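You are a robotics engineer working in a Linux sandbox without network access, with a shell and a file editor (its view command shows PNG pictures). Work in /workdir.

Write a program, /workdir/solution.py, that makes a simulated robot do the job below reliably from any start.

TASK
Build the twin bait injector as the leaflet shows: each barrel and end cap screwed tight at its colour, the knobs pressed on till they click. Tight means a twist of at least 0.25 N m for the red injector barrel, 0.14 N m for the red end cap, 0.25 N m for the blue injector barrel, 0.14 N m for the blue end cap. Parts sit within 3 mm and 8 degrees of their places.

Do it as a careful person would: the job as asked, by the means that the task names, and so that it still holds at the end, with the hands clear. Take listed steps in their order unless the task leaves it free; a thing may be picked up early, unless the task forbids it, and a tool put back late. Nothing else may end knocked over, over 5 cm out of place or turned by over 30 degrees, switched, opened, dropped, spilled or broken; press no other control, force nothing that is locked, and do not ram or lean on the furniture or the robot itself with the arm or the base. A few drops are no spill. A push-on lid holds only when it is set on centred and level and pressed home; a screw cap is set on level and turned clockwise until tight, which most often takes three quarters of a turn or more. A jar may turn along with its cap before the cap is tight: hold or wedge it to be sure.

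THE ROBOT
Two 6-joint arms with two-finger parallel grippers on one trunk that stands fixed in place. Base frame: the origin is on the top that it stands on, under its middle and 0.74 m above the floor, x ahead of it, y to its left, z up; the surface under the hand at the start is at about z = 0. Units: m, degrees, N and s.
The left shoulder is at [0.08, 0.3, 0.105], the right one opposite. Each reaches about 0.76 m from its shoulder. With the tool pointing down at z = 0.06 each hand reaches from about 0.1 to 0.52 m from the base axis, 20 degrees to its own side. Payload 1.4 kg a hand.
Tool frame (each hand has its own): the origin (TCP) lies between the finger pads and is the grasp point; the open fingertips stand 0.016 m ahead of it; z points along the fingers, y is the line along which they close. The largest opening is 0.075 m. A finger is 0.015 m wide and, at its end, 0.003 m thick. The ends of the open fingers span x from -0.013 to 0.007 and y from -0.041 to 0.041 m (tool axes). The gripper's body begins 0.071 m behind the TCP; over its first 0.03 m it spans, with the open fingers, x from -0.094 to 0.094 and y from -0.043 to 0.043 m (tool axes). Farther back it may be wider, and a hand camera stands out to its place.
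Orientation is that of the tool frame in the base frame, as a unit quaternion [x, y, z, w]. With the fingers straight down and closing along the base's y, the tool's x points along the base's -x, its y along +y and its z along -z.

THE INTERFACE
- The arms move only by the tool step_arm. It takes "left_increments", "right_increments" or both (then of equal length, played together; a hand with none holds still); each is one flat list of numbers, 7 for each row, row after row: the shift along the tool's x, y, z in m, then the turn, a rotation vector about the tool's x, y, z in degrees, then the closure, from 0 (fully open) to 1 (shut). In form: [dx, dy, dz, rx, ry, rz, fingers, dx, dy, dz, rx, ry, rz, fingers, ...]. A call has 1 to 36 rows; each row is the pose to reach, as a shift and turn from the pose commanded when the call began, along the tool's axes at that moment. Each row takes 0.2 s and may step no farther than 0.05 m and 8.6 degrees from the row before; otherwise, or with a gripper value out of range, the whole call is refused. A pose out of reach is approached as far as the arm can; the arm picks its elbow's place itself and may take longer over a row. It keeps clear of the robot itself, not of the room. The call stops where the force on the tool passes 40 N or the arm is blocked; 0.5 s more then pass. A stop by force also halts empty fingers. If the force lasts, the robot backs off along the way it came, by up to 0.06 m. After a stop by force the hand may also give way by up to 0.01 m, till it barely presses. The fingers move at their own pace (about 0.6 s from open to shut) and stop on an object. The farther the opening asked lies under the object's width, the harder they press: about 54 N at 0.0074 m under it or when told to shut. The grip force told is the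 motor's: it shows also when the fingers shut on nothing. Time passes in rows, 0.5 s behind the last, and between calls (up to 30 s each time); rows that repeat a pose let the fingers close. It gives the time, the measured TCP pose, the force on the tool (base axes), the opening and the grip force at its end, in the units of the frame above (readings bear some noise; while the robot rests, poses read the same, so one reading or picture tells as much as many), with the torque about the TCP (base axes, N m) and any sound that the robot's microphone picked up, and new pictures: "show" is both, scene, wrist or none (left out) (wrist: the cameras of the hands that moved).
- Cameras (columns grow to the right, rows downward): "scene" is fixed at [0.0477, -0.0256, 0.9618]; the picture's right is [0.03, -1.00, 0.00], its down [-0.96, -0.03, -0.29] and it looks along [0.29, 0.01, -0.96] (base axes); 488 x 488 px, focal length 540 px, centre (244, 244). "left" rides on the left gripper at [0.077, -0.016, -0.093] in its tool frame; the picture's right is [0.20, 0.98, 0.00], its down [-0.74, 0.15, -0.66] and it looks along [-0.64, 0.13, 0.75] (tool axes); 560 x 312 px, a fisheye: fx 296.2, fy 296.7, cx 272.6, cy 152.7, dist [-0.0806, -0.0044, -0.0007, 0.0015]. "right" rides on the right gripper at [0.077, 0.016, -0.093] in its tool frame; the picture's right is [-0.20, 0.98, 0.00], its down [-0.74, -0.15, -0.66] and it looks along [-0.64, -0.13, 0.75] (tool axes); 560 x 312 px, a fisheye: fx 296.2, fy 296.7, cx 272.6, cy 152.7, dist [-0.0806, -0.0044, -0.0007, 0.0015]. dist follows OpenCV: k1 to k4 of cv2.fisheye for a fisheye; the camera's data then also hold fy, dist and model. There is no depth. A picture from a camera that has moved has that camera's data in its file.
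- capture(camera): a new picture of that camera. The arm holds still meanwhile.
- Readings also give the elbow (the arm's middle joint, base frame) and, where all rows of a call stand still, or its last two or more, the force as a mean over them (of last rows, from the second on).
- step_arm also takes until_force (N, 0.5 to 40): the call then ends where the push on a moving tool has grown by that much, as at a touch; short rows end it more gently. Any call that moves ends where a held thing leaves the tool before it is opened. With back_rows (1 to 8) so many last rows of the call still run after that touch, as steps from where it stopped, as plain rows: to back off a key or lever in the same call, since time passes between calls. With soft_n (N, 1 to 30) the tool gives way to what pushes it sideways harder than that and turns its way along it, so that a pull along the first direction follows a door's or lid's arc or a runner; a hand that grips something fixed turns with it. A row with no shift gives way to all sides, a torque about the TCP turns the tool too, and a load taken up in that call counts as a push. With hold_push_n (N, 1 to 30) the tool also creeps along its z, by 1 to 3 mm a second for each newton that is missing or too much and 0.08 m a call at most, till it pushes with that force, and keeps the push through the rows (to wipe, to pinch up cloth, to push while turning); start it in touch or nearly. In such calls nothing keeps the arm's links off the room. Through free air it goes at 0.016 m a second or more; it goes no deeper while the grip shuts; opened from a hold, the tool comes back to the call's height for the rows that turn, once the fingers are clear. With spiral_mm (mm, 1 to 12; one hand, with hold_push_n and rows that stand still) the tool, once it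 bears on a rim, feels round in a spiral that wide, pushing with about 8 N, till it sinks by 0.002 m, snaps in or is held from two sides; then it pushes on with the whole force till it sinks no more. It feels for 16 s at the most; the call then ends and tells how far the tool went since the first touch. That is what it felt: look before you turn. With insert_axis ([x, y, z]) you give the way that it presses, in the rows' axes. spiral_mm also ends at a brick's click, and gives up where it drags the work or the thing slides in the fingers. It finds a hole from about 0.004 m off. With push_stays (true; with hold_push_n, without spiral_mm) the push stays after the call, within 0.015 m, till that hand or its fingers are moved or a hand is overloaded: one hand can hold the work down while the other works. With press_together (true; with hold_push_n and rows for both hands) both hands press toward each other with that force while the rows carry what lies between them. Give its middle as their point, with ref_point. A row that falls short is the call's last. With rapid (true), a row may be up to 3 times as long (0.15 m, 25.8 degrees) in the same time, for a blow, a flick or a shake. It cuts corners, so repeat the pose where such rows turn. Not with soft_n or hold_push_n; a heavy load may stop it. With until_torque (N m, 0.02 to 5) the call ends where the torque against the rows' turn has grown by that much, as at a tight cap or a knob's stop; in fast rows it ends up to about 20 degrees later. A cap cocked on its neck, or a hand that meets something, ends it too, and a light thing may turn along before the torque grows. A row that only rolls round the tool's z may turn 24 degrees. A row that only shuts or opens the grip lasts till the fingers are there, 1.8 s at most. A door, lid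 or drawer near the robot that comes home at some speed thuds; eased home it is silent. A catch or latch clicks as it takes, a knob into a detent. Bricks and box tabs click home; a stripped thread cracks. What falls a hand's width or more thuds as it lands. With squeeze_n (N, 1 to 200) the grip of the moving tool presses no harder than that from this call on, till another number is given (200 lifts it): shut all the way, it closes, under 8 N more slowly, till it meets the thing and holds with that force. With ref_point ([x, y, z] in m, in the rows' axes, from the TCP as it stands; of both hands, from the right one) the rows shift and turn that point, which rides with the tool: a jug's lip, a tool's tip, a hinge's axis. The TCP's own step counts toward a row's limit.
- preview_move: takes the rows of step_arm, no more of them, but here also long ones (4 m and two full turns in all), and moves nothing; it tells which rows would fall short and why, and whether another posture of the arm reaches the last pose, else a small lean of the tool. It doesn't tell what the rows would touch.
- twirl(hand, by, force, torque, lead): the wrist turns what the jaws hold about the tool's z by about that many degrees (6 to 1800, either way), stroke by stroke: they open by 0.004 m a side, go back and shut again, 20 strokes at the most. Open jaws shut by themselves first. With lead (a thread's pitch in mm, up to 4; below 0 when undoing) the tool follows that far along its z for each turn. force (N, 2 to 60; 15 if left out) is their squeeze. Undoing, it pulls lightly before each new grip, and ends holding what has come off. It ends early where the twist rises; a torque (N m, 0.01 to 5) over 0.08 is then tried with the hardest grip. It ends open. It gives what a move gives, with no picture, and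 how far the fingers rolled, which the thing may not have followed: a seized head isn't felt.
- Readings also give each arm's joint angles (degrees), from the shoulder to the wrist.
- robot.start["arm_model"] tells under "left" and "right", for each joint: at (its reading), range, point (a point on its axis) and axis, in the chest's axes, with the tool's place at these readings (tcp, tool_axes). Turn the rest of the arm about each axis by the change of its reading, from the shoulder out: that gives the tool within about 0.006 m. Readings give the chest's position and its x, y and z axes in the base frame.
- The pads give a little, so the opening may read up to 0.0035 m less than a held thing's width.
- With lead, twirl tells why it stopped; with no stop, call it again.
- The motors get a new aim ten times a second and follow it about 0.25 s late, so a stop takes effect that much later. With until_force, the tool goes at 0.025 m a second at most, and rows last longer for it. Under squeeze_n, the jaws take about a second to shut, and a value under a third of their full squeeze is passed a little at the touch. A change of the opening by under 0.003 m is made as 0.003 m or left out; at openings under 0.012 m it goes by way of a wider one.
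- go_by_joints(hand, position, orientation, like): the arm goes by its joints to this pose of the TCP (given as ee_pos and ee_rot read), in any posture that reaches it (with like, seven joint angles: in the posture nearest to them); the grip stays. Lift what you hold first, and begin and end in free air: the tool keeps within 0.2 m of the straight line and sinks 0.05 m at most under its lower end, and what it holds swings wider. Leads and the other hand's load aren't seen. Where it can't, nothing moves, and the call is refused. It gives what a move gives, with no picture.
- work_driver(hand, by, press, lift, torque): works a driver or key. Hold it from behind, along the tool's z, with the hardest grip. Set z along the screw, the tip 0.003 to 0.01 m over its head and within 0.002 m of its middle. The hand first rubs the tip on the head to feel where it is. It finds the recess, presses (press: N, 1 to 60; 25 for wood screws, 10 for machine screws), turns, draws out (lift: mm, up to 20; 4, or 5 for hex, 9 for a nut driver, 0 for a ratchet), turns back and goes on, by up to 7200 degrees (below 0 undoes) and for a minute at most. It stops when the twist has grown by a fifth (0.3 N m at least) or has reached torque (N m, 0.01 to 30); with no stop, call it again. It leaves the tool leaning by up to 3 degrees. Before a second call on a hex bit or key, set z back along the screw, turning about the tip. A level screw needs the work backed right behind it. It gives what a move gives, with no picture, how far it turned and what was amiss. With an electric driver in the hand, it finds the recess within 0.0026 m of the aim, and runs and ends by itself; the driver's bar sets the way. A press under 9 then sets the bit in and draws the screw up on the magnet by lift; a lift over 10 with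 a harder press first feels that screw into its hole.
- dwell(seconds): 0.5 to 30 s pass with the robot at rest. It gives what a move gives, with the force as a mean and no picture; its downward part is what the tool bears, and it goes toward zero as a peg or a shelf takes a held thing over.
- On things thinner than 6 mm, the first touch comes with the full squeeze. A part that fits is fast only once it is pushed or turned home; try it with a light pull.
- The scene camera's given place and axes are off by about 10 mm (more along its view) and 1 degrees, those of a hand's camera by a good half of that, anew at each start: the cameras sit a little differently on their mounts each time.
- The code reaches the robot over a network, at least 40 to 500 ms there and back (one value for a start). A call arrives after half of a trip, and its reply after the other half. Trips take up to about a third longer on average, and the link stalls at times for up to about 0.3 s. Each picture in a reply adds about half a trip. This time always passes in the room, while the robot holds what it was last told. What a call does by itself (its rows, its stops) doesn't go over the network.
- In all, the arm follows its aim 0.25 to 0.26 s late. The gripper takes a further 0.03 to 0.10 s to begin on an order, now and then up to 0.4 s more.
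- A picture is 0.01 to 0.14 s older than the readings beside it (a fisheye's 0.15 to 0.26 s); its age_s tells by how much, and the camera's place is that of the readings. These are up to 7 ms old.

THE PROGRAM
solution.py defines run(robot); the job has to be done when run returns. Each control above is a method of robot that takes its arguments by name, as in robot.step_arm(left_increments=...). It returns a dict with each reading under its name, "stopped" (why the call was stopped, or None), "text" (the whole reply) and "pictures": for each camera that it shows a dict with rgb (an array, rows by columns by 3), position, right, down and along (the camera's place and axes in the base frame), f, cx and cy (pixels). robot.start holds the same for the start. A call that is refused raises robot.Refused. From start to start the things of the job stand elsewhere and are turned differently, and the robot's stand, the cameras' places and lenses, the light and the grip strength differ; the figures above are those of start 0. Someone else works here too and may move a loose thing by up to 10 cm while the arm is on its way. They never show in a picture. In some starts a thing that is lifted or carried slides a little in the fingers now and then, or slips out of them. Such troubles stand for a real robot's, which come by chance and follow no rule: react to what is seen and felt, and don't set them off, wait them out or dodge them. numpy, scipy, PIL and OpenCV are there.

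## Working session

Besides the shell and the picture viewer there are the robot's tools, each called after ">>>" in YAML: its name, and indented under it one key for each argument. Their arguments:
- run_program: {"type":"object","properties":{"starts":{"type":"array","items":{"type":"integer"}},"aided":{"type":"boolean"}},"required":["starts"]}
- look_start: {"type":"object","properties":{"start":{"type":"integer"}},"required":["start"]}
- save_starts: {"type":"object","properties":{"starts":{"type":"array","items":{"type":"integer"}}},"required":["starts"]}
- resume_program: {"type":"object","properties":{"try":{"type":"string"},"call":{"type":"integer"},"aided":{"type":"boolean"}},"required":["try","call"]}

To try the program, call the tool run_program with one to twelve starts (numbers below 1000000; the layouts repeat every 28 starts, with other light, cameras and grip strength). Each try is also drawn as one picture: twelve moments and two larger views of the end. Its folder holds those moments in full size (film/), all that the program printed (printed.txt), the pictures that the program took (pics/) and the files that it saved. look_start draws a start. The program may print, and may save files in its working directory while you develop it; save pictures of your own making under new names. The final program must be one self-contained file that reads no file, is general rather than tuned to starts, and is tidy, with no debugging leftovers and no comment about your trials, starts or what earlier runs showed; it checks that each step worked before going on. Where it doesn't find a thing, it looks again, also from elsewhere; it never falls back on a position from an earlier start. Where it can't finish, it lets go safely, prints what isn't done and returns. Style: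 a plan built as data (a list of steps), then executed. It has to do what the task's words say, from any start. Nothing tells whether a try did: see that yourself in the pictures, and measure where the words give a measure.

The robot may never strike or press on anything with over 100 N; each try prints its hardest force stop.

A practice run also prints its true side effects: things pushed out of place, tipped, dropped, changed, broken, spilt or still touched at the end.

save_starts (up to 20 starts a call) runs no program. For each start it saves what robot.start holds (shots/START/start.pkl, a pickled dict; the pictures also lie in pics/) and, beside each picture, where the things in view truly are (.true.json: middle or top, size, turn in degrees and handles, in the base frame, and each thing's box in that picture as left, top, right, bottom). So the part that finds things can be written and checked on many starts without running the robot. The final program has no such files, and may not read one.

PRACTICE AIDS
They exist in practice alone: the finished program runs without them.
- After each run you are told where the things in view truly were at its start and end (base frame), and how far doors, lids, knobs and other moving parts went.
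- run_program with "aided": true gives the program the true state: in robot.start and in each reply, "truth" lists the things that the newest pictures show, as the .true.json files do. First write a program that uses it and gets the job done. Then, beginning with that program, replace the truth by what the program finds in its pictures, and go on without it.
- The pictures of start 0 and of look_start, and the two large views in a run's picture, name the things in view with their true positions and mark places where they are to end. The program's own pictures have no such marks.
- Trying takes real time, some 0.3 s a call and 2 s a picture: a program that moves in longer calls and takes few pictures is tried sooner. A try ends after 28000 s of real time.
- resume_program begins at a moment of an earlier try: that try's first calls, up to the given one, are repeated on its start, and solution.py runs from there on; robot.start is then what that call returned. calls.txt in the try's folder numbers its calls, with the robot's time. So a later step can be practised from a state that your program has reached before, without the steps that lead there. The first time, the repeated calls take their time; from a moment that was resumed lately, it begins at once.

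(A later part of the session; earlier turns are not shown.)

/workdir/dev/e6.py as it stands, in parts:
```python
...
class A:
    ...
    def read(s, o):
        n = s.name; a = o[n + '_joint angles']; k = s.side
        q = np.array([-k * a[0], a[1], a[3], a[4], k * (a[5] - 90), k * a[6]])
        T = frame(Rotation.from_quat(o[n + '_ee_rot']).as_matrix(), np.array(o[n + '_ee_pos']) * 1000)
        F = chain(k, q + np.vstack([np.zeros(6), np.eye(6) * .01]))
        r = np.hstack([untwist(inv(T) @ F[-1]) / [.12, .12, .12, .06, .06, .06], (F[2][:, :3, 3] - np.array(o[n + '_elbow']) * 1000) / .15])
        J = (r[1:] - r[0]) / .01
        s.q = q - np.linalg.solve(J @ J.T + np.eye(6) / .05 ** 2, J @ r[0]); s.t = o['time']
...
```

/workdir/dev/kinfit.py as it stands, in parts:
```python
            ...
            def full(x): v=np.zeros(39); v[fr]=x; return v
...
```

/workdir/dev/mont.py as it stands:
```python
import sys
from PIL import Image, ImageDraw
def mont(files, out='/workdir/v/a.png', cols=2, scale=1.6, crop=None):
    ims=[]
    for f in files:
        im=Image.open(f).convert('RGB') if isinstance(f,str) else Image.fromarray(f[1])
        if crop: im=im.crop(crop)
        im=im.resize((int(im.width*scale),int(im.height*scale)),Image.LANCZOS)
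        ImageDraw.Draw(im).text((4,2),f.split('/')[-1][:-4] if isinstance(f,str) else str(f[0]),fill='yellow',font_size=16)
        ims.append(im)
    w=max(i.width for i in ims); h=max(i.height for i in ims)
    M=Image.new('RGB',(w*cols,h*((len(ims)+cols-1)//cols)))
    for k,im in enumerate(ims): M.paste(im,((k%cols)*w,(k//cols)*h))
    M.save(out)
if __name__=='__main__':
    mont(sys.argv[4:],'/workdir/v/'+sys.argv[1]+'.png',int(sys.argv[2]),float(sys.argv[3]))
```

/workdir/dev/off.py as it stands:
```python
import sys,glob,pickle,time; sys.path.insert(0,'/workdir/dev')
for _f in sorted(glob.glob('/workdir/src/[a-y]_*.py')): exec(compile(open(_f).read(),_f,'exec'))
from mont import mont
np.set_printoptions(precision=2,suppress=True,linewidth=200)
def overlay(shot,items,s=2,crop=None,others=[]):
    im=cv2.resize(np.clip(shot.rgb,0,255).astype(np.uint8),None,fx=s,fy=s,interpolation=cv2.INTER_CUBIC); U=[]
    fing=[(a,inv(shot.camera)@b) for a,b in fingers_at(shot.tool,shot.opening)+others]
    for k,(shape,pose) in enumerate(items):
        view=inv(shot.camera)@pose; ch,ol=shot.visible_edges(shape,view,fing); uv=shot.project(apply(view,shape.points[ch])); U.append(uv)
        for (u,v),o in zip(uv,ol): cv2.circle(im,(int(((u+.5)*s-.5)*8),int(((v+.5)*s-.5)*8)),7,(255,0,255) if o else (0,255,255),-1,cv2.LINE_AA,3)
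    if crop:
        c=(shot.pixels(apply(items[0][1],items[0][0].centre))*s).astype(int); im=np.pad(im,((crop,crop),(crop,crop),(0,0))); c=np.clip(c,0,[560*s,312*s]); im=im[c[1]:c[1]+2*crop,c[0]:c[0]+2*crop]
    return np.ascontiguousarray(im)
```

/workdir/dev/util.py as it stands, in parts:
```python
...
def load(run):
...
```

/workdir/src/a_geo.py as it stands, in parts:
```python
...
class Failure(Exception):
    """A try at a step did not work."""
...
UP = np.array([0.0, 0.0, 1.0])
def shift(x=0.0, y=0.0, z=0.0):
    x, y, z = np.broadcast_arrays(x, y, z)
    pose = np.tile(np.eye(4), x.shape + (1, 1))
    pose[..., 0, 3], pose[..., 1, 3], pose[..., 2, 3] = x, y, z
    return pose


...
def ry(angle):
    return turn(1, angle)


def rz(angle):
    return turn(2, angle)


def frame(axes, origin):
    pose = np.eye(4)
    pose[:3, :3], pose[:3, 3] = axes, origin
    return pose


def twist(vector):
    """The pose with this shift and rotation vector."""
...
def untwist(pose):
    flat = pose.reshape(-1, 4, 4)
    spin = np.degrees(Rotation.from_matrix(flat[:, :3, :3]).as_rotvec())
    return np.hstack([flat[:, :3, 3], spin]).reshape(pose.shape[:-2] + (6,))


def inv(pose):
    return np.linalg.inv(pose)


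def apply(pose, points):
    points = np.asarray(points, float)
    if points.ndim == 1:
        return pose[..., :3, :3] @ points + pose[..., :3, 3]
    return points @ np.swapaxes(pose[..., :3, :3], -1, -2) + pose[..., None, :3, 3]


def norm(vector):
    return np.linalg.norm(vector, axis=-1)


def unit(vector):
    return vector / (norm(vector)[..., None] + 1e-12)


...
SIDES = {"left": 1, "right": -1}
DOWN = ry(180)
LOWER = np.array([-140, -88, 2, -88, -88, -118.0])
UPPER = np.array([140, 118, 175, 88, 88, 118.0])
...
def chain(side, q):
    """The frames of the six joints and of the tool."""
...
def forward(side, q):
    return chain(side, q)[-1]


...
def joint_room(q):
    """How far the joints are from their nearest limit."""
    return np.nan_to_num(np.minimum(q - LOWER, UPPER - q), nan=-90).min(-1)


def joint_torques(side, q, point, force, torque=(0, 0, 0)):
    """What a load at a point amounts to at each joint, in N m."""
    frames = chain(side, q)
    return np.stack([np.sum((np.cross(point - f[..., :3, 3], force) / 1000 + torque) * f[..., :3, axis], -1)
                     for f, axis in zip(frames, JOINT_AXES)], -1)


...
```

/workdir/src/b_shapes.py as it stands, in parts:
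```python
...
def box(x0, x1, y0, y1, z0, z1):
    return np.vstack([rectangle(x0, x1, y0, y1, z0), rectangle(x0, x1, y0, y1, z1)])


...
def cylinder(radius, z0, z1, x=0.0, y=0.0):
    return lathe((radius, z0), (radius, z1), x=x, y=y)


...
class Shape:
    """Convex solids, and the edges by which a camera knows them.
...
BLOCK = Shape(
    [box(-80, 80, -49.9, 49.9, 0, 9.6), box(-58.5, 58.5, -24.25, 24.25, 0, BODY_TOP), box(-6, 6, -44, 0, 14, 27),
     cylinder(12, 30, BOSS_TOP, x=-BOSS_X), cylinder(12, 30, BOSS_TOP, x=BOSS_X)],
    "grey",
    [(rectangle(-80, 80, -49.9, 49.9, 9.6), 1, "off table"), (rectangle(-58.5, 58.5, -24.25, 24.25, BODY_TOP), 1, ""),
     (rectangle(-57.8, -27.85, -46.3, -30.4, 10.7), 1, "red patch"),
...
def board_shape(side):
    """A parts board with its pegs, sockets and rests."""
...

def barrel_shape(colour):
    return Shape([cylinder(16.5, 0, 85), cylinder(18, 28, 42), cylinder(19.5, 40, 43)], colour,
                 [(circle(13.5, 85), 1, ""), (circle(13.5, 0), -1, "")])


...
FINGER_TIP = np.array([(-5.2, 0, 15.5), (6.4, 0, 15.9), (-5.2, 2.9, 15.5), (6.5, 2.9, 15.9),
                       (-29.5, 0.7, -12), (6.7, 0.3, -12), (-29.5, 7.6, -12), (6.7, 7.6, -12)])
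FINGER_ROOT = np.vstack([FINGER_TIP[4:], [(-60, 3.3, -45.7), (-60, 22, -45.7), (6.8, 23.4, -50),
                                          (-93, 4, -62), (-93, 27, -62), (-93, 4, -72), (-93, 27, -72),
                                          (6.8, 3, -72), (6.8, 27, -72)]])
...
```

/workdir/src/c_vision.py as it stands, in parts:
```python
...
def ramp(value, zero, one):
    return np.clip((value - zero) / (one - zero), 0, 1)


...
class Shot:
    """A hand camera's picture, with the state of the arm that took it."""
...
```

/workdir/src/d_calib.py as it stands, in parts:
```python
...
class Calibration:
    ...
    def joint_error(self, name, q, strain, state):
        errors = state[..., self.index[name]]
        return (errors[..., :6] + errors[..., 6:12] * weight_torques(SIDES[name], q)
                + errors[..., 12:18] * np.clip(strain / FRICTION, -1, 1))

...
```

View /workdir/v/a.png

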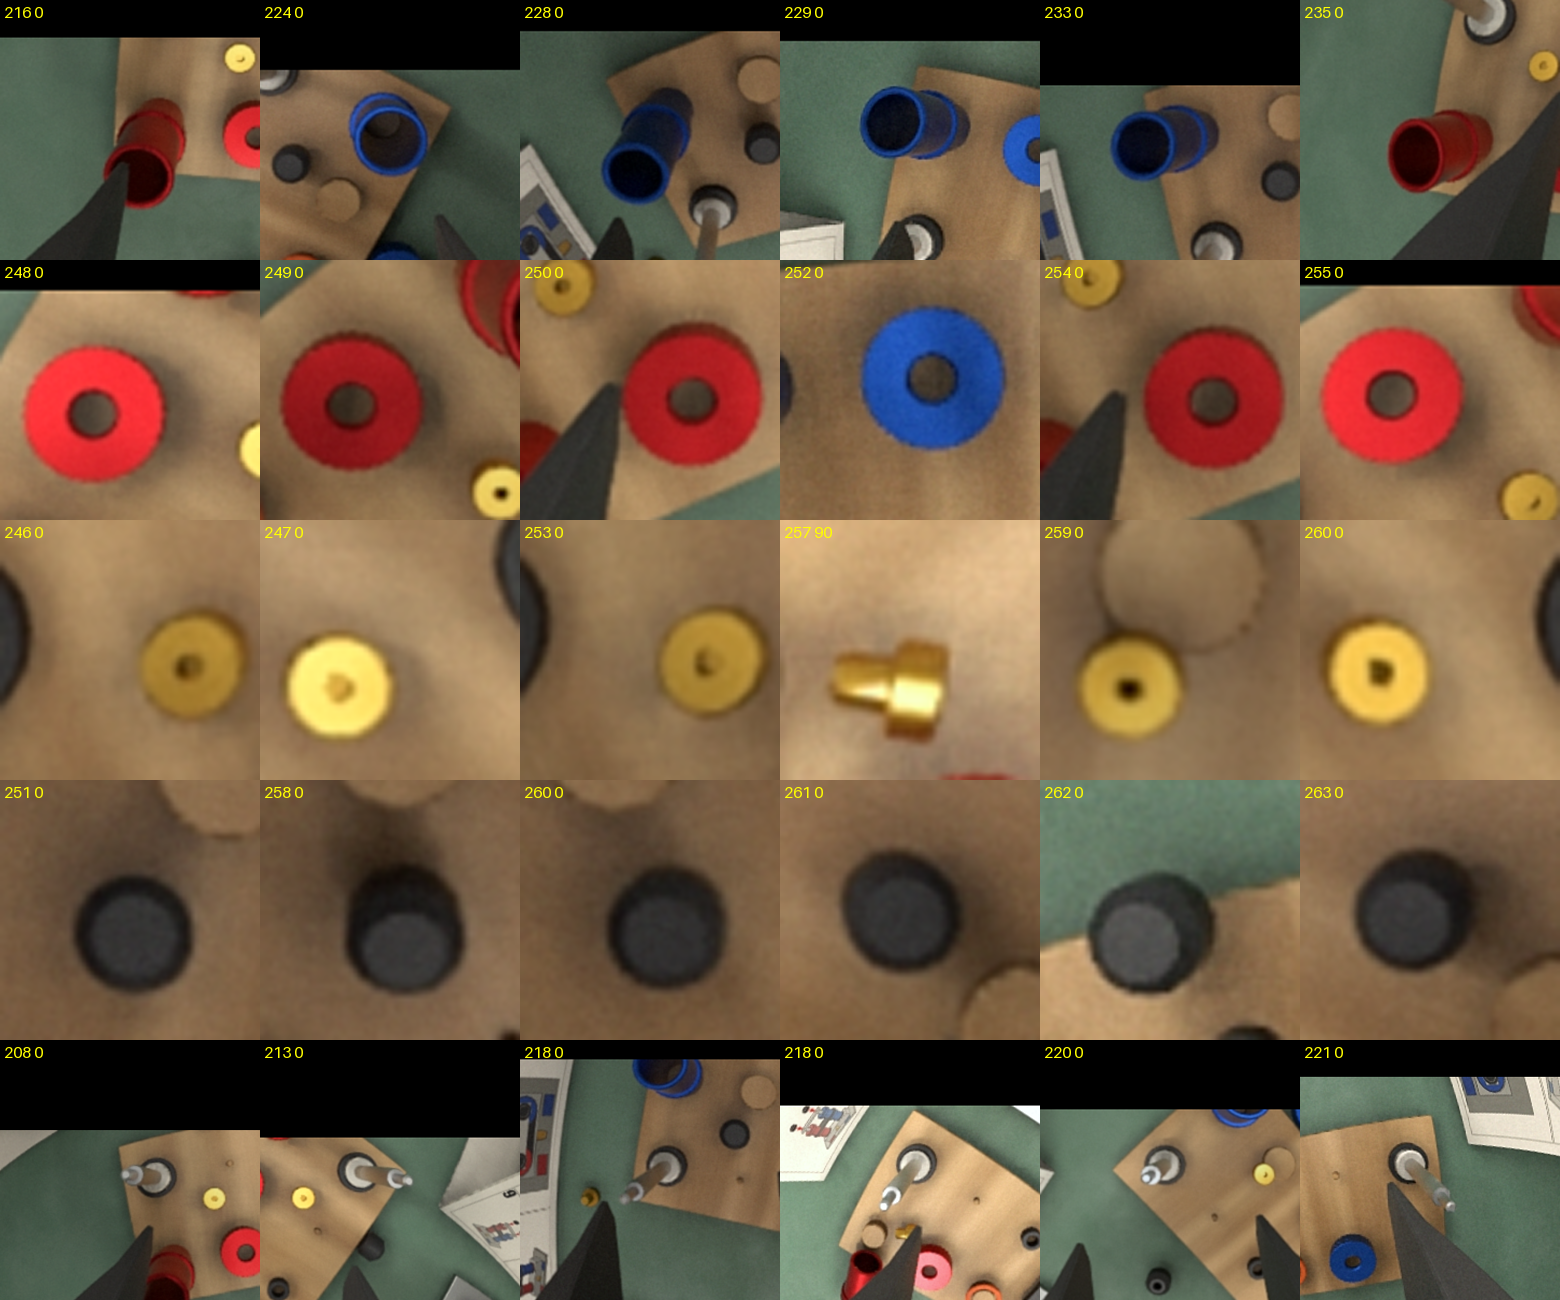

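```bash
cd /workdir; python3 dev/mont.py a 4 0.8 $(for s in 2 4 6 9 11 13 15 18 19 21 22 25; do ls shots/$s/pics/*scene.png; done)
```

```text
(no output)
```

View /workdir/v/a.png

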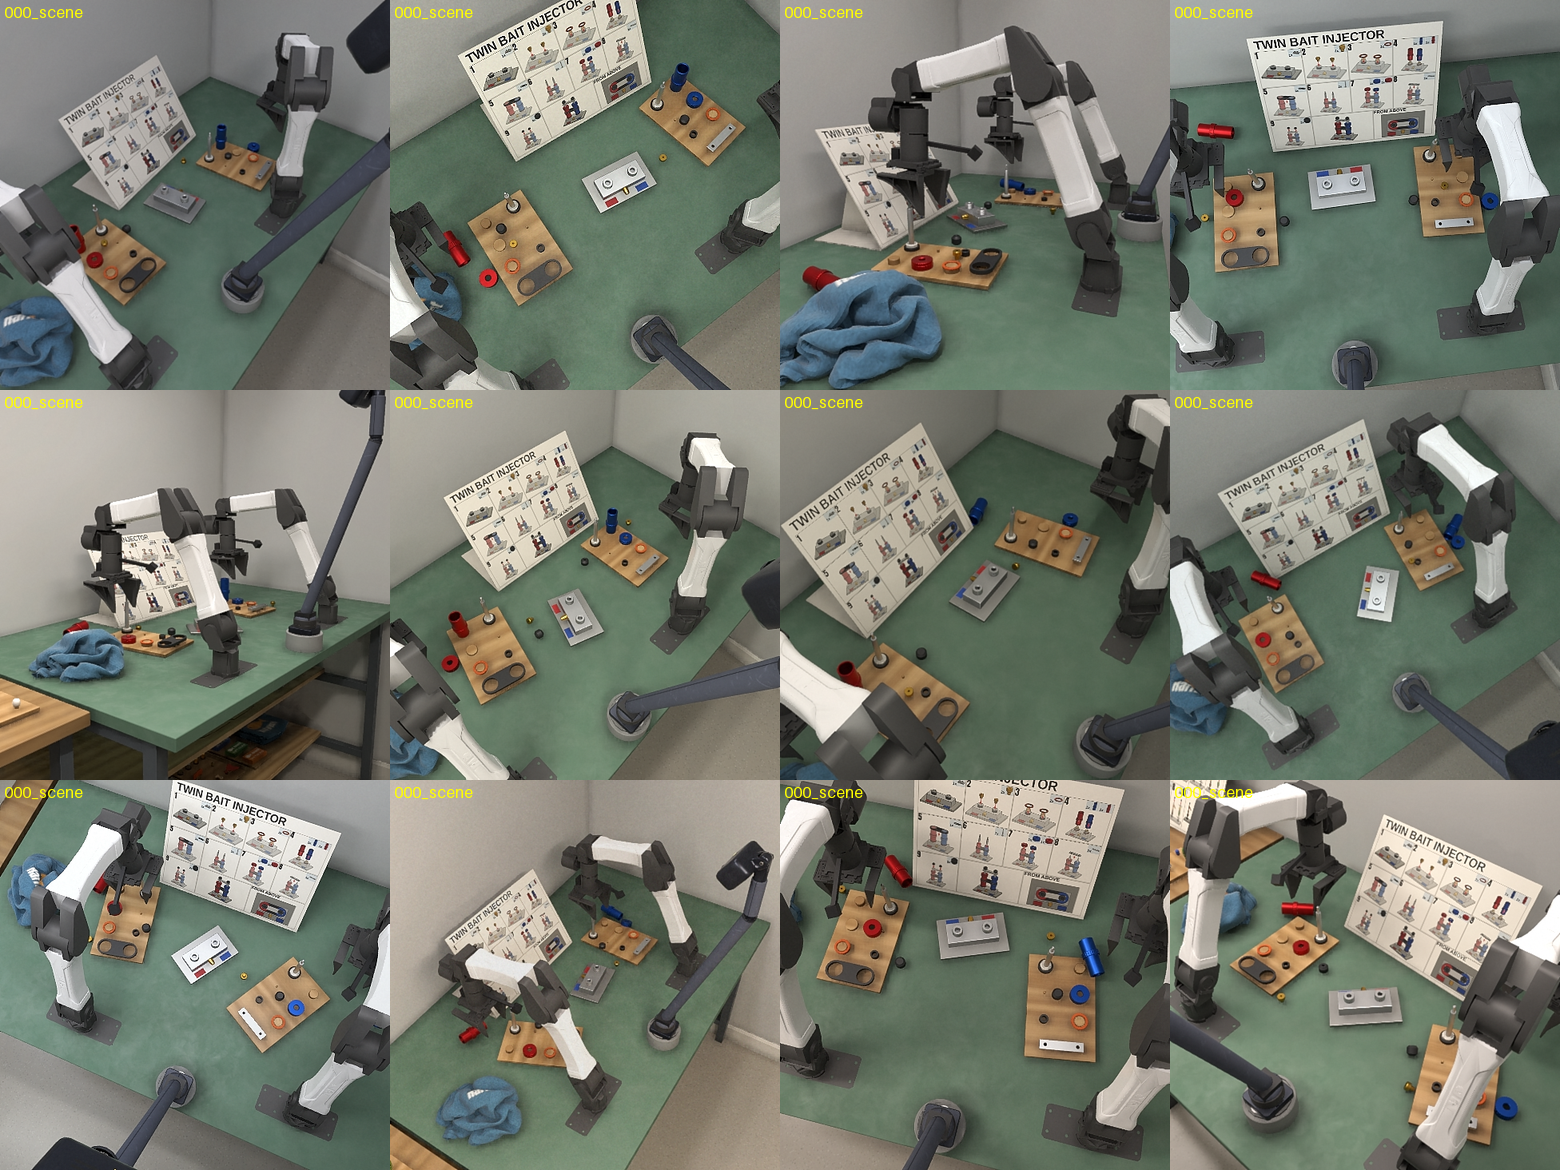

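```bash
cd /workdir; cat > /tmp/a.py <<'E'
exec(open('/workdir/dev/off.py').read())
R=pickle.load(open('/tmp/R.pkl','rb'))
cal,S=R[0]
sv=[s for s in S if s.tag=='survey']
mont([(i,np.clip(s.rgb,0,255).astype(np.uint8)) for i,s in enumerate(sv)],cols=3,scale=1)
for i,s in enumerate(sv): print(i,s.camera[:3,3],s.camera[:3,2])
E
python3 /tmp/a.py
```

```text
0 [386.59 360.73 345.99] [-0.18  0.04 -0.98]
1 [380.13 210.3  342.31] [-0.17  0.11 -0.98]
2 [300.31  71.53 342.02] [-0.1   0.17 -0.98]
3 [194.17 -24.15 334.5 ] [-0.03  0.21 -0.98]
4 [126.03 214.4  272.29] [ 0.57 -0.35 -0.74]
5 [157.16 261.07 271.6 ] [ 0.67 -0.03 -0.74]
6 [164.87 315.3  270.78] [ 0.6   0.31 -0.73]
7 [ 389.83 -361.12  366.47] [-0.09 -0.02 -1.  ]
8 [ 382.38 -204.92  365.67] [-0.08 -0.05 -1.  ]
9 [299.39 -62.37 360.42] [-0.07 -0.09 -0.99]
10 [187.8   33.05 353.43] [-0.04 -0.12 -0.99]
11 [ 117.93 -203.79  271.92] [ 0.57  0.41 -0.71]
12 [ 156.6 -248.6  271.9] [ 0.71  0.08 -0.7 ]
13 [ 168.22 -309.57  271.78] [ 0.65 -0.29 -0.7 ]
```

View /workdir/v/a.png

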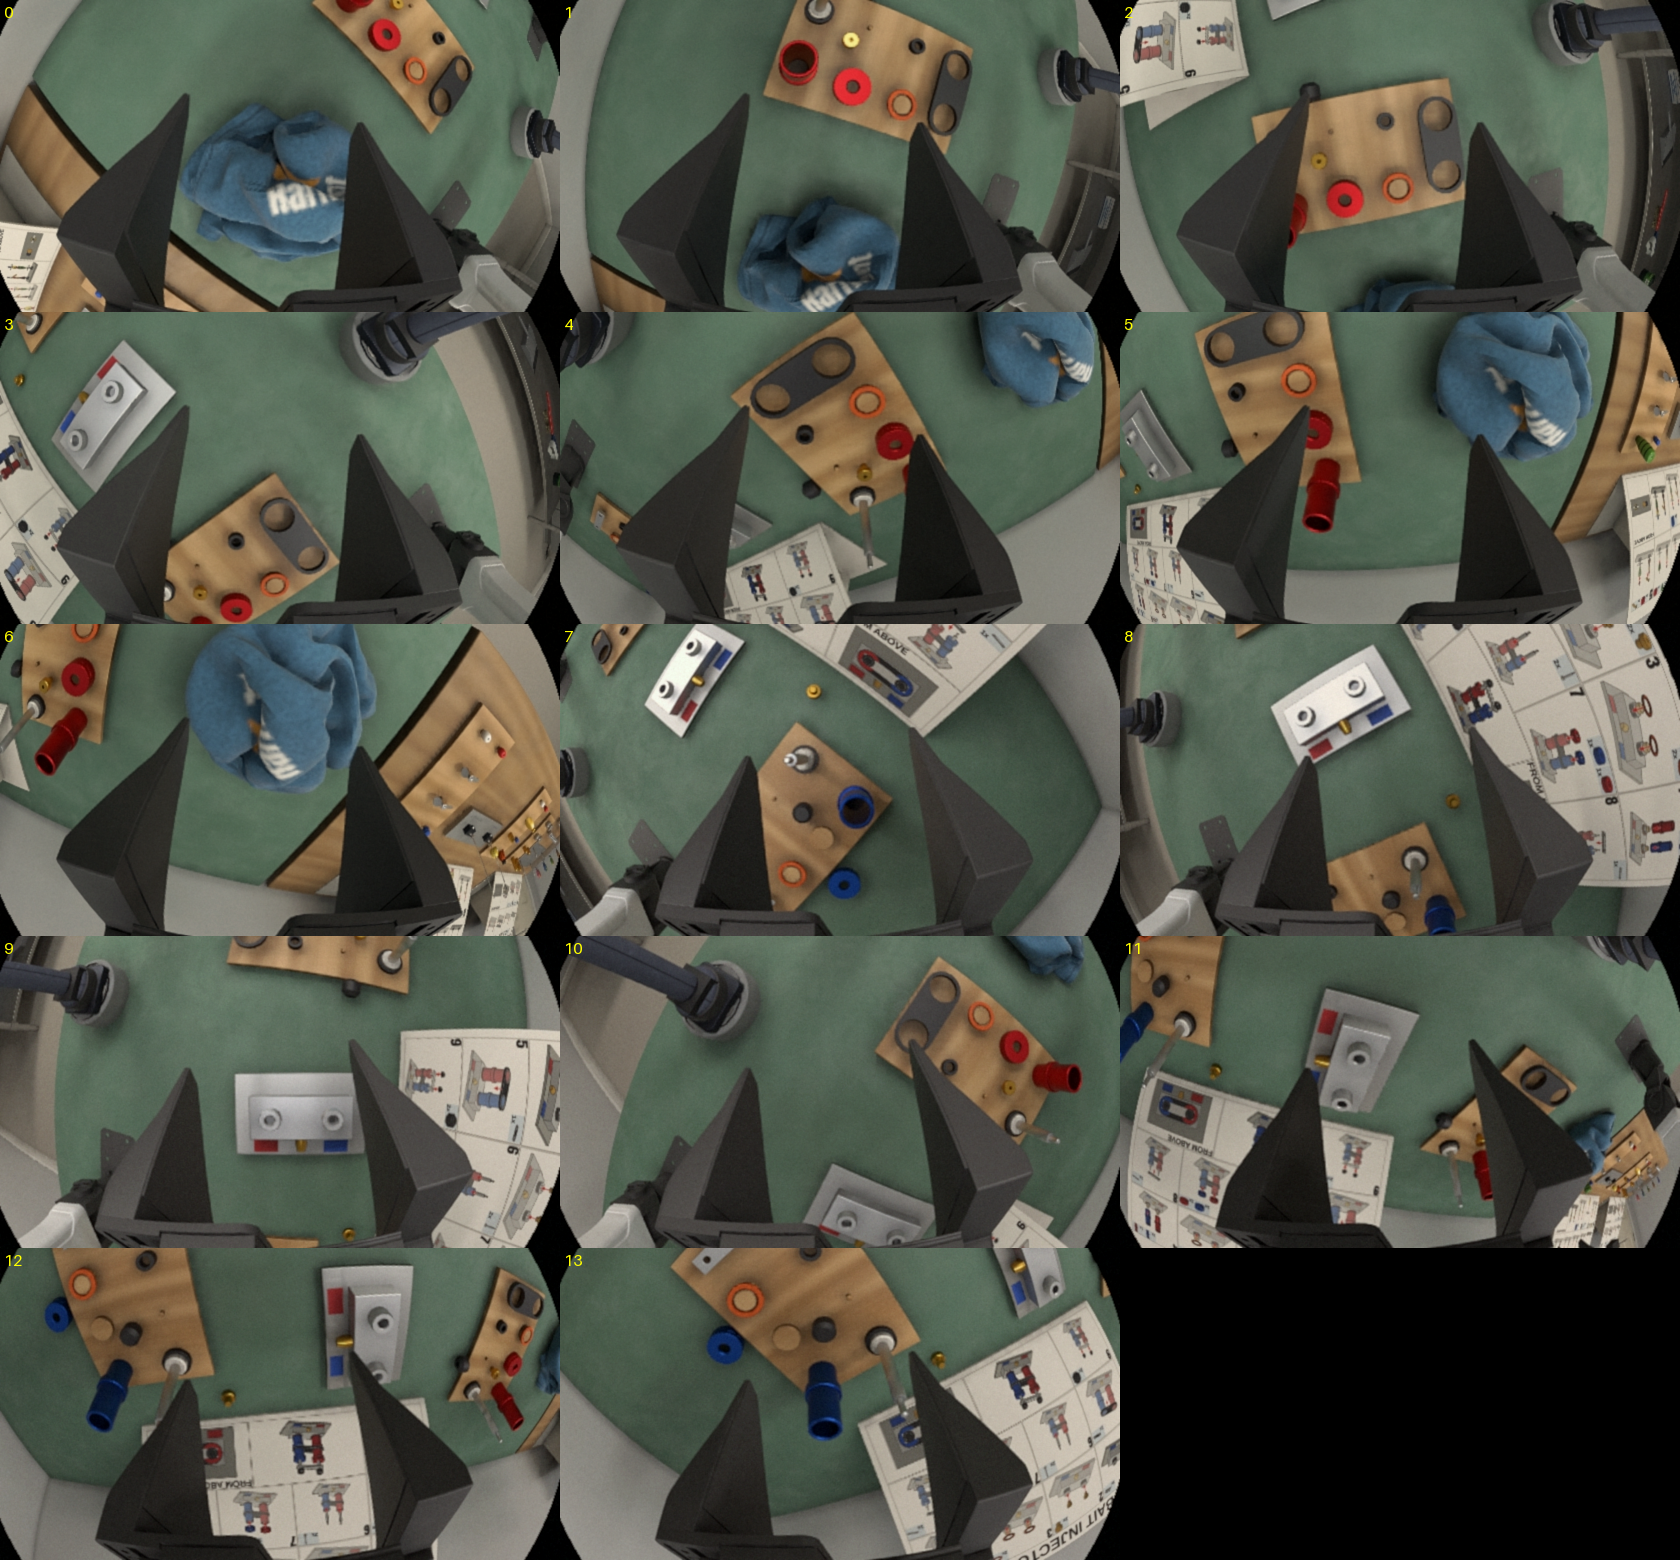

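```bash
cd /workdir; cat >> dev/off.py <<'E'
def ray(s,u,v):
    p=(np.array([u,v],float)-s.middle)/s.focal; r=norm(p); a=r
    k1,k2,k3,k4=s.distortion
    for i in range(20): q=a*a; a=r/(1+q*(k1+q*(k2+q*(k3+q*k4))))
    return s.camera[:3,:3]@np.r_[np.sin(a)*p/r,np.cos(a)]
def hit(s,u,v,z=0):
    d=ray(s,u,v); o=s.camera[:3,3]; return o+d*(z-o[2])/d[2]
def tri(*obs):
    A=0;b=0
    for s,u,v in obs: d=ray(s,u,v); P=np.eye(3)-np.outer(d,d); A=A+P; b=b+P@s.camera[:3,3]
    return np.linalg.solve(A,b)
E
cat > /tmp/a.py <<'E'
exec(open('/workdir/dev/off.py').read())
R=pickle.load(open('/tmp/R.pkl','rb'))
cal,S=R[0]
sv=[s for s in S if s.tag=='survey']
L=tri((sv[9],400,94),(sv[2],129,73),(sv[11],273,199),(sv[12],426,150),(sv[4],260,211)); Rr=tri((sv[7],362,111),(sv[13],298,175),(sv[11],37,136),(sv[12],141,177))
print(L,Rr,norm(L-Rr))
u=unit(L-Rr); n=np.cross(u,UP)
for s,uu,vv,P in [(sv[9],559,93,L),(sv[7],483,0,Rr),(sv[13],352,311,Rr),(sv[2],0,106,L),(sv[8],559,258,Rr),(sv[11],263,311,L)]:
    d=ray(s,uu,vv);o=s.camera[:3,3]; t=(P-o)@u/(d@u); p=o+t*d-P; print(p@n,p[2],np.degrees(np.arctan2(p[2],p@n)),norm(p))
print('base back',(hit(sv[2],29,129)-L)@n,(hit(sv[2],29,129)-L)@u,(hit(sv[4],325,254)-L)@n,(hit(sv[4],325,254)-L)@u)
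print('wall',hit(sv[7],541,183),hit(sv[9],525,60),hit(sv[5],250,257))
import json
for st in (2,9,13,15,25):
    j=json.load(open(glob.glob(f'shots/{st}/pics/*scene.json')[0])); print(j if st==2 else '')
E
python3 /tmp/a.py
```

```text
[418.63   7.68   7.  ] [ 480.56 -406.38   -1.66] 418.76181160658456
96.65761300310594 206.0279079617538 64.86646490687525 227.62337610811167
109.58838125717968 196.48325001299304 60.849440560782554 225.02663256644425
109.5777107620052 189.27082732356857 59.931448156889374 218.74924282441225
95.51607036264173 151.5010981874098 57.77002246957898 179.1358619412989
126.23837795503715 231.18591392773223 61.36338469176601 263.4631041843446
58.133163549676006 160.24188724238365 70.0600477965623 170.49746959263075
base back 198.02874720761176 -5.71084611193014 205.5145424587854 -13.446460819012215
wall [ 700.12 -778.85    0.  ] [683.28 149.44   0.  ] [681.12 184.52   0.  ]
{'position': [-0.1766, 0.3846, 0.7983], 'right': [-0.7748, -0.6322, 0.0], 'down': [-0.4544, 0.557, -0.6952], 'along': [0.4395, -0.5387, -0.7188], 'f': 454.7, 'cx': 244.0, 'cy': 244.0, 'age_s': 0.086}
```

```bash
cd /workdir; python3 - <<'E'
p='src/b_shapes.py'; s=open(p).read()
s=s.replace('''def barrel_shape''','''CARD = np.array([(0, -210, 0), (0, 210, 0), (150, 210, 280), (150, -210, 280)], float)
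LEAFLET = Shape([np.vstack([CARD, CARD[:2] + [205, 0, 0]])], edged=0)
MAST = Shape([cylinder(60, 0, 600), box(-20, 120, 240, 360, 0, 150), box(-20, 120, -360, -240, 0, 150)], edged=0)


def barrel_shape''')
s+='''

def gripper_body(side):
    """The gripper without its fingers, with its camera and that camera's stalk, a little oversize."""
    return [box(-96, 9, -47, 47, -103, -69), cylinder(34, -200, -100, x=-44),
            box(68, 108, -18 * side - 20, -18 * side + 20, -127, -86),
            np.vstack([box(-15, -10, -14, 14, -150, -118), box(75, 80, -18 * side - 10, -18 * side + 10, -125, -100)])]


def skin(solids, spacing):
    """Points on the surfaces of convex solids."""
    points = []
    for solid in solids:
        hull = ConvexHull(solid)
        points += [solid[hull.vertices]]
        for a, b, c in solid[hull.simplices]:
            count = int(np.ceil(2 * max(norm(b - a), norm(c - a), norm(c - b)) / spacing))
            u, v = np.indices((count + 1, count + 1)).reshape(2, -1, 1) / count
            points.append((a + u * (b - a) + v * (c - a))[(u + v)[:, 0] <= 1])
    points = np.vstack(points)
    return points[np.unique((points / spacing).round(), axis=0, return_index=True)[1]]


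FINGER_SKIN = np.vstack([FINGER_TIP, skin([FINGER_TIP], 3.5), FINGER_ROOT, skin([FINGER_ROOT], 9)])
BODY_SKIN = {side: skin(gripper_body(side), 13) for side in (1, -1)}
LINK_SKINS = {2: skin([box(20, 245, -36, 36, 20, 96)], 30), 3: skin([box(-42, 80, -42, 42, -112, 36)], 25)}
'''
open(p,'w').write(s)
E
cat > src/f_room.py <<'E'


# ---------------------------------------------------------------- keeping clear


class Obstacles:
    """A height map of the table top, widened by each of several margins."""
    MARGINS = (0, 1, 2, 4, 7, 11, 16)
    CORNER, SIZE = np.array([-100, -760]), np.array([860, 1520])

    def __init__(self, things, clutter):
        heights = clutter.copy()
        for shape, pose in things:
            for solid in shape.solids:
                self.draw(heights, apply(pose, solid) - [*self.CORNER, 0])
        self.maps = [heights]
        for step in np.diff(self.MARGINS):
            disc = norm(np.moveaxis(np.indices((2 * step + 1,) * 2), 0, -1) - step) < step + 0.3
            self.maps.append(cv2.dilate(self.maps[-1], disc.astype(np.uint8)))

    def draw(self, heights, corners):
        low = np.clip(corners[:, :2].min(0).astype(int), 0, self.SIZE - 1)
        high = np.clip(corners[:, :2].max(0).astype(int) + 2, 1, self.SIZE)
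        patch = heights[low[0]:high[0], low[1]:high[1]]
        cells = np.argwhere(np.ones(patch.shape)) + low
        outline = ConvexHull(corners[:, :2]).equations
        inside = (cells @ outline[:, :2].T + outline[:, 2]).max(1) < 0.3
        roofs = np.unique(ConvexHull(corners).equations.round(4), axis=0)
        roofs = roofs[roofs[:, 2] > 0.02]
        top = (-(cells @ roofs[:, :2].T + roofs[:, 3] - 0.4) / roofs[:, 2]).min(1)
        np.maximum(patch, (np.minimum(top, corners[:, 2].max()) * inside).reshape(patch.shape), out=patch)

    def cells(self, points):
        x, y = (np.clip(points[..., axis] - self.CORNER[axis] + 0.5, 0, self.SIZE[axis] - 1).astype(np.int32)
                for axis in (0, 1))
        return x * self.SIZE[1] + y

    def height(self, points, margin=0):
        return self.maps[self.MARGINS.index(margin)].ravel()[self.cells(points)]

    def clearance(self, clouds, headroom):
        """The sideways room of each cloud of points, when lowered by the headroom; -1 where it has none."""
        cells, z = self.cells(clouds).ravel(), (clouds[..., 2] - headroom).ravel()
        room, close = np.full(len(clouds), float(self.MARGINS[-1])), np.arange(len(cells))
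        for heights, less in zip(self.maps[::-1], self.MARGINS[-2::-1] + (-1,)):
            close = close[z[close] < heights.ravel()[cells[close]]]
            room[close // clouds.shape[1]] = less
        return room


def hand_cloud(side, opening):
    jaw = FINGER_SKIN + [0, opening / 2, 0]
    return np.vstack([jaw, jaw * [1, -1, 1], BODY_SKIN[side]])


def link_cloud(side, q):
    frames = chain(side, q)
    return np.concatenate([apply(frames[link], points) for link, points in LINK_SKINS.items()], -2)
E
cat > src/g_arm.py <<'E'


# ---------------------------------------------------------------- moving an arm

OPEN = 75.0
STIFFNESS = np.radians([80, 80, 80, 10, 10, 10])
HIGH_POSTURES = np.array([[0, 85, 60], [-20, 100, 60], [15, 60, 70], [-25, 90, 30], [10, 70, 30]], float)


class Arm:
    """One arm, commanded by its joint angles.

    The joints are soft and have friction, so the aim that the motors hold is tracked apart from
    the reading q, and runs ahead of the wanted path by the lag that the friction causes.
    """

    def __init__(self, robot, name, calibration):
        self.robot, self.name, self.side, self.calibration = robot, name, SIDES[name], calibration
        self.read(robot.start)
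        self.aim, self.opening = self.q.copy(), OPEN
        self.lag = {1: FRICTION.copy(), -1: FRICTION.copy()}
        self.held = self.grip = self.gains = None
        self.tracked = False

    def read(self, reply):
        """Takes the joint angles from a reply, sharpened by the finer readings of tool and elbow."""
        told = {key: np.array(reply[f"{self.name}_{key}"]) for key in ("joint angles", "ee_pos", "ee_rot", "elbow")}
        q = (told["joint angles"][[0, 1, 3, 4, 5, 6]] - [0, 0, 0, 0, 90, 0]) * [-self.side, 1, 1, 1, self.side, self.side]
        tool = frame(Rotation.from_quat(told["ee_rot"]).as_matrix(), told["ee_pos"] * 1000)
        frames = chain(self.side, q + 0.01 * np.vstack([np.zeros(6), np.eye(6)]))
        misfit = np.hstack([untwist(inv(tool) @ frames[-1]) / [0.12, 0.12, 0.12, 0.06, 0.06, 0.06],
                            (frames[2][:, :3, 3] - told["elbow"] * 1000) / 0.15])
        slope = (misfit[1:] - misfit[0]) / 0.01
        self.q = q - np.linalg.solve(slope @ slope.T + np.eye(6) / 0.05 ** 2, slope @ misfit[0])
        self.width = reply[f"{self.name}_gripper_width"] * 1000
        self.reply = reply

    @property
    def tool(self):
        return self.calibration.tool(self.name, self.q, self.aim - self.q)

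    def joints(self, tool):
        return self.calibration.joints(self.name, tool)

    def play(self, aims, **options):
        """Sends joint aims, a fifth of a second apart; steps that are too long are split."""
        rows, last = [], self.aim
        for aim in aims:
            step = untwist(inv(forward(self.side, last)) @ forward(self.side, aim))
            count = int(max(norm(step[:3]) / 44, norm(step[3:]) / 8, np.abs(aim - last).max() / 12)) + 1
            rows += [last + (aim - last) * (k + 1) / count for k in range(count)]
            last = aim
        for first in range(0, len(rows), 36):
            batch = np.array(rows[first:first + 36])
            steps = untwist(inv(forward(self.side, self.aim)) @ forward(self.side, batch)) / [1000, 1000, 1000, 1, 1, 1]
            increments = np.column_stack([steps, np.full(len(batch), 1 - self.opening / OPEN)])
            self.read(self.robot.step_arm(**{f"{self.name}_increments": increments.ravel().tolist()}, **options))
            self.aim = batch[-1]
            if self.reply["stopped"]:
                self.aim, self.tracked = self.q.copy(), False
                raise Failure(f"the {self.name} arm was stopped: {self.reply['stopped']}")

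    def retrack(self):
        """Makes the motors' aim known again by a short move in free air."""
        tool = forward(self.side, self.aim)
        self.read(self.robot.go_by_joints(hand=self.name, position=(tool[:3, 3] / 1000).tolist(),
                                          orientation=Rotation.from_matrix(tool[:3, :3]).as_quat().tolist()))
        self.tracked = True

    def jaws(self, opening, squeeze=None):
        self.opening = float(np.clip(opening, 0, OPEN))
        self.play([self.aim] * 2, **({"squeeze_n": squeeze} if squeeze else {}))

    def loading(self, q, force, torque=(0, 0, 0), point=None):
        """The extra aim that makes the arm exert a force at a point, and a torque."""
        point = self.tool[:3, 3] if point is None else point
        true_q = q + self.calibration.joint_error(self.name, q, 0.0, self.calibration.state)
        return joint_torques(self.side, true_q, point, np.asarray(force, float), np.asarray(torque, float)) / STIFFNESS

    def lead(self, path):
        """The aims that drag the joints along a path against their friction, and each joint's last sense."""
        aims, reached, sense = [], self.q.copy(), np.zeros(6)
        for q, ahead in zip(path, list(path[1:]) + [path[-1]]):
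            moving = np.abs(ahead - reached) > 0.09
            sense = np.where(moving, np.sign(ahead - reached), sense)
            reached = np.where(moving, ahead, reached)
            aims.append(q + sense * np.where(sense > 0, self.lag[1], self.lag[-1]))
        return aims, sense

    def follow(self, path, rest=4, free=True):
        """Moves through joint readings and comes to rest; in free air it learns the joints' lag."""
        if not np.all(joint_room(np.array(path)) > 0):
            raise Failure(f"out of the {self.name} arm's reach")
        start = self.q
        aims, sense = self.lead(path)
        self.play(aims + aims[-1:] * rest)
        if free and rest >= 4 and self.tracked:
            for sign, lag in self.lag.items():
                seen = np.clip(sign * (self.aim - self.q), 0.3 * FRICTION, 1.8 * FRICTION)
                lag += 0.4 * (seen - lag) * ((sense == sign) & (sign * (self.q - start) > 0.4))

    def line(self, tool, step=8.0):
        """Joint readings along the straight line to a tool pose, slower toward its end."""
        start = self.tool
        spin = untwist(inv(start) @ tool)[3:]
        count = int(max(norm(tool[:3, 3] - start[:3, 3]) / step, norm(spin) * 1.6 / step)) + 2
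        share = np.sin(np.linspace(0, 1.35, count + 1)[1:, None]) / np.sin(1.35)
        poses = start @ twist(share * [0, 0, 0, *spin])
        poses[:, :3, 3] += share * (tool[:3, 3] - start[:3, 3])
        return self.joints(poses)

    def glide(self, tool, step=8.0, rest=4, free=True):
        self.follow(self.line(tool, step), rest, free)

    def cloud(self, opening=None):
        """Points on the hand and on what it holds, in the tool's frame."""
        points = hand_cloud(self.side, self.width if opening is None else opening)
        return np.vstack([points, apply(self.grip, self.held.kind.skin)]) if self.held else points

    def room(self, q, cloud, obstacles, headroom):
        """The sideways room of hand and arm at each of these joint readings."""
        hand = obstacles.clearance(apply(self.calibration.tool(self.name, q), cloud), headroom)
        return np.minimum(hand, obstacles.clearance(link_cloud(self.side, q), 10))

    def route(self, goal, obstacles):
        """Joint readings that lead to the goal through free air, by way of raised postures if need be."""
        def raised(q, posture, share):
            return q + share * (np.array([q[0], *posture, q[4] / 2, q[5]]) - q)

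        cloud, ends = self.cloud(), np.array([self.q, goal])
        routes = [[]] + [[raised(ends.mean(0), posture, share)] for posture in HIGH_POSTURES for share in (0.3, 0.6, 1)]
        routes += [[raised(ends[0], posture, first), raised(ends[1], posture, second)] for posture in HIGH_POSTURES
                   for first in (0.3, 0.6, 1) for second in (0.3, 0.6, 1)]
        paths = sorted((self.paced([ends[0], *vias, ends[1]]) for vias in routes), key=len)
        for headroom, margin in ((22, 16), (12, 11), (6, 7), (3, 4)):
            for path in paths:
                dense = np.concatenate([np.linspace(a, b, 3)[1:] for a, b in zip([self.q, *path], path)])
                places = forward(self.side, dense)[:, :3, 3]
                out = np.minimum(*(norm(places - places[k]) + 2 * norm(dense - dense[k]) for k in (0, -1)))
                care = ramp(out, 10, 70)
                room = self.room(dense, cloud, obstacles, (headroom * care)[:, None])
                if np.all(room >= margin * care - 0.5) and np.all(joint_room(dense) > -1):
                    return path
        raise Failure(f"no free way for the {self.name} arm")

    def paced(self, vias):
        """Rows through the via points that start and end gently."""
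        fine = np.concatenate([np.linspace(a, b, 21)[1:] for a, b in zip(vias, vias[1:])])
        fine = np.vstack([vias[0], fine])
        poses = forward(self.side, fine)
        steps = untwist(inv(poses[:-1]) @ poses[1:])
        effort = np.max([norm(steps[:, :3]) / 40, norm(steps[:, 3:]) / 7.4, np.abs(np.diff(fine, axis=0)).max(1) / 10], 0)
        effort = np.concatenate([[0], np.cumsum(effort + 1e-6)])
        pace = np.ones(int(effort[-1] + 2.5))
        pace[0], pace[-2:] = 0.5, (0.6, 0.25)
        marks = np.cumsum(pace) / pace.sum() * effort[-1]
        return np.column_stack([np.interp(marks, effort, column) for column in fine.T])

    def travel(self, goal, obstacles, rest=4):
        path = self.route(goal, obstacles)
        self.follow(np.clip(path, LOWER + 0.01, UPPER - 0.01), rest)

    def picture(self):
        picture = self.robot.capture(camera=self.name)["pictures"][self.name]
        return Shot(picture, self.name, self.aim, self.width, np.ones(3) if self.gains is None else self.gains)
E
python3 - <<'E'
exec(open('/workdir/dev/off.py').read())
print(len(FINGER_SKIN),len(BODY_SKIN[1]),[len(v) for v in LINK_SKINS.values()])
cl=np.zeros(Obstacles.SIZE,np.float32)
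t=time.time(); o=Obstacles([(BLOCK,shift(300,0)),(LEAFLET,shift(450,0)@rz(10)),(MAST,np.eye(4)),(board_shape(1),shift(300,300)@rz(-90)),(barrel_shape('red'),shift(300,-200,19)@ry(90))],cl); print(time.time()-t)
P=apply(shift(300+np.arange(200),0,100)@DOWN,hand_cloud(1,50)); t=time.time(); print(o.clearance(P,2)[::10],time.time()-t)
E
```

```text
384 501 [66, 132]
0.11465930938720703
[16. 16. 16. 16. 16. 16. 16. 16. 16. 16. 16. 16. 11.  4. -1. -1. -1. -1. -1. -1.] 0.007654428482055664
```

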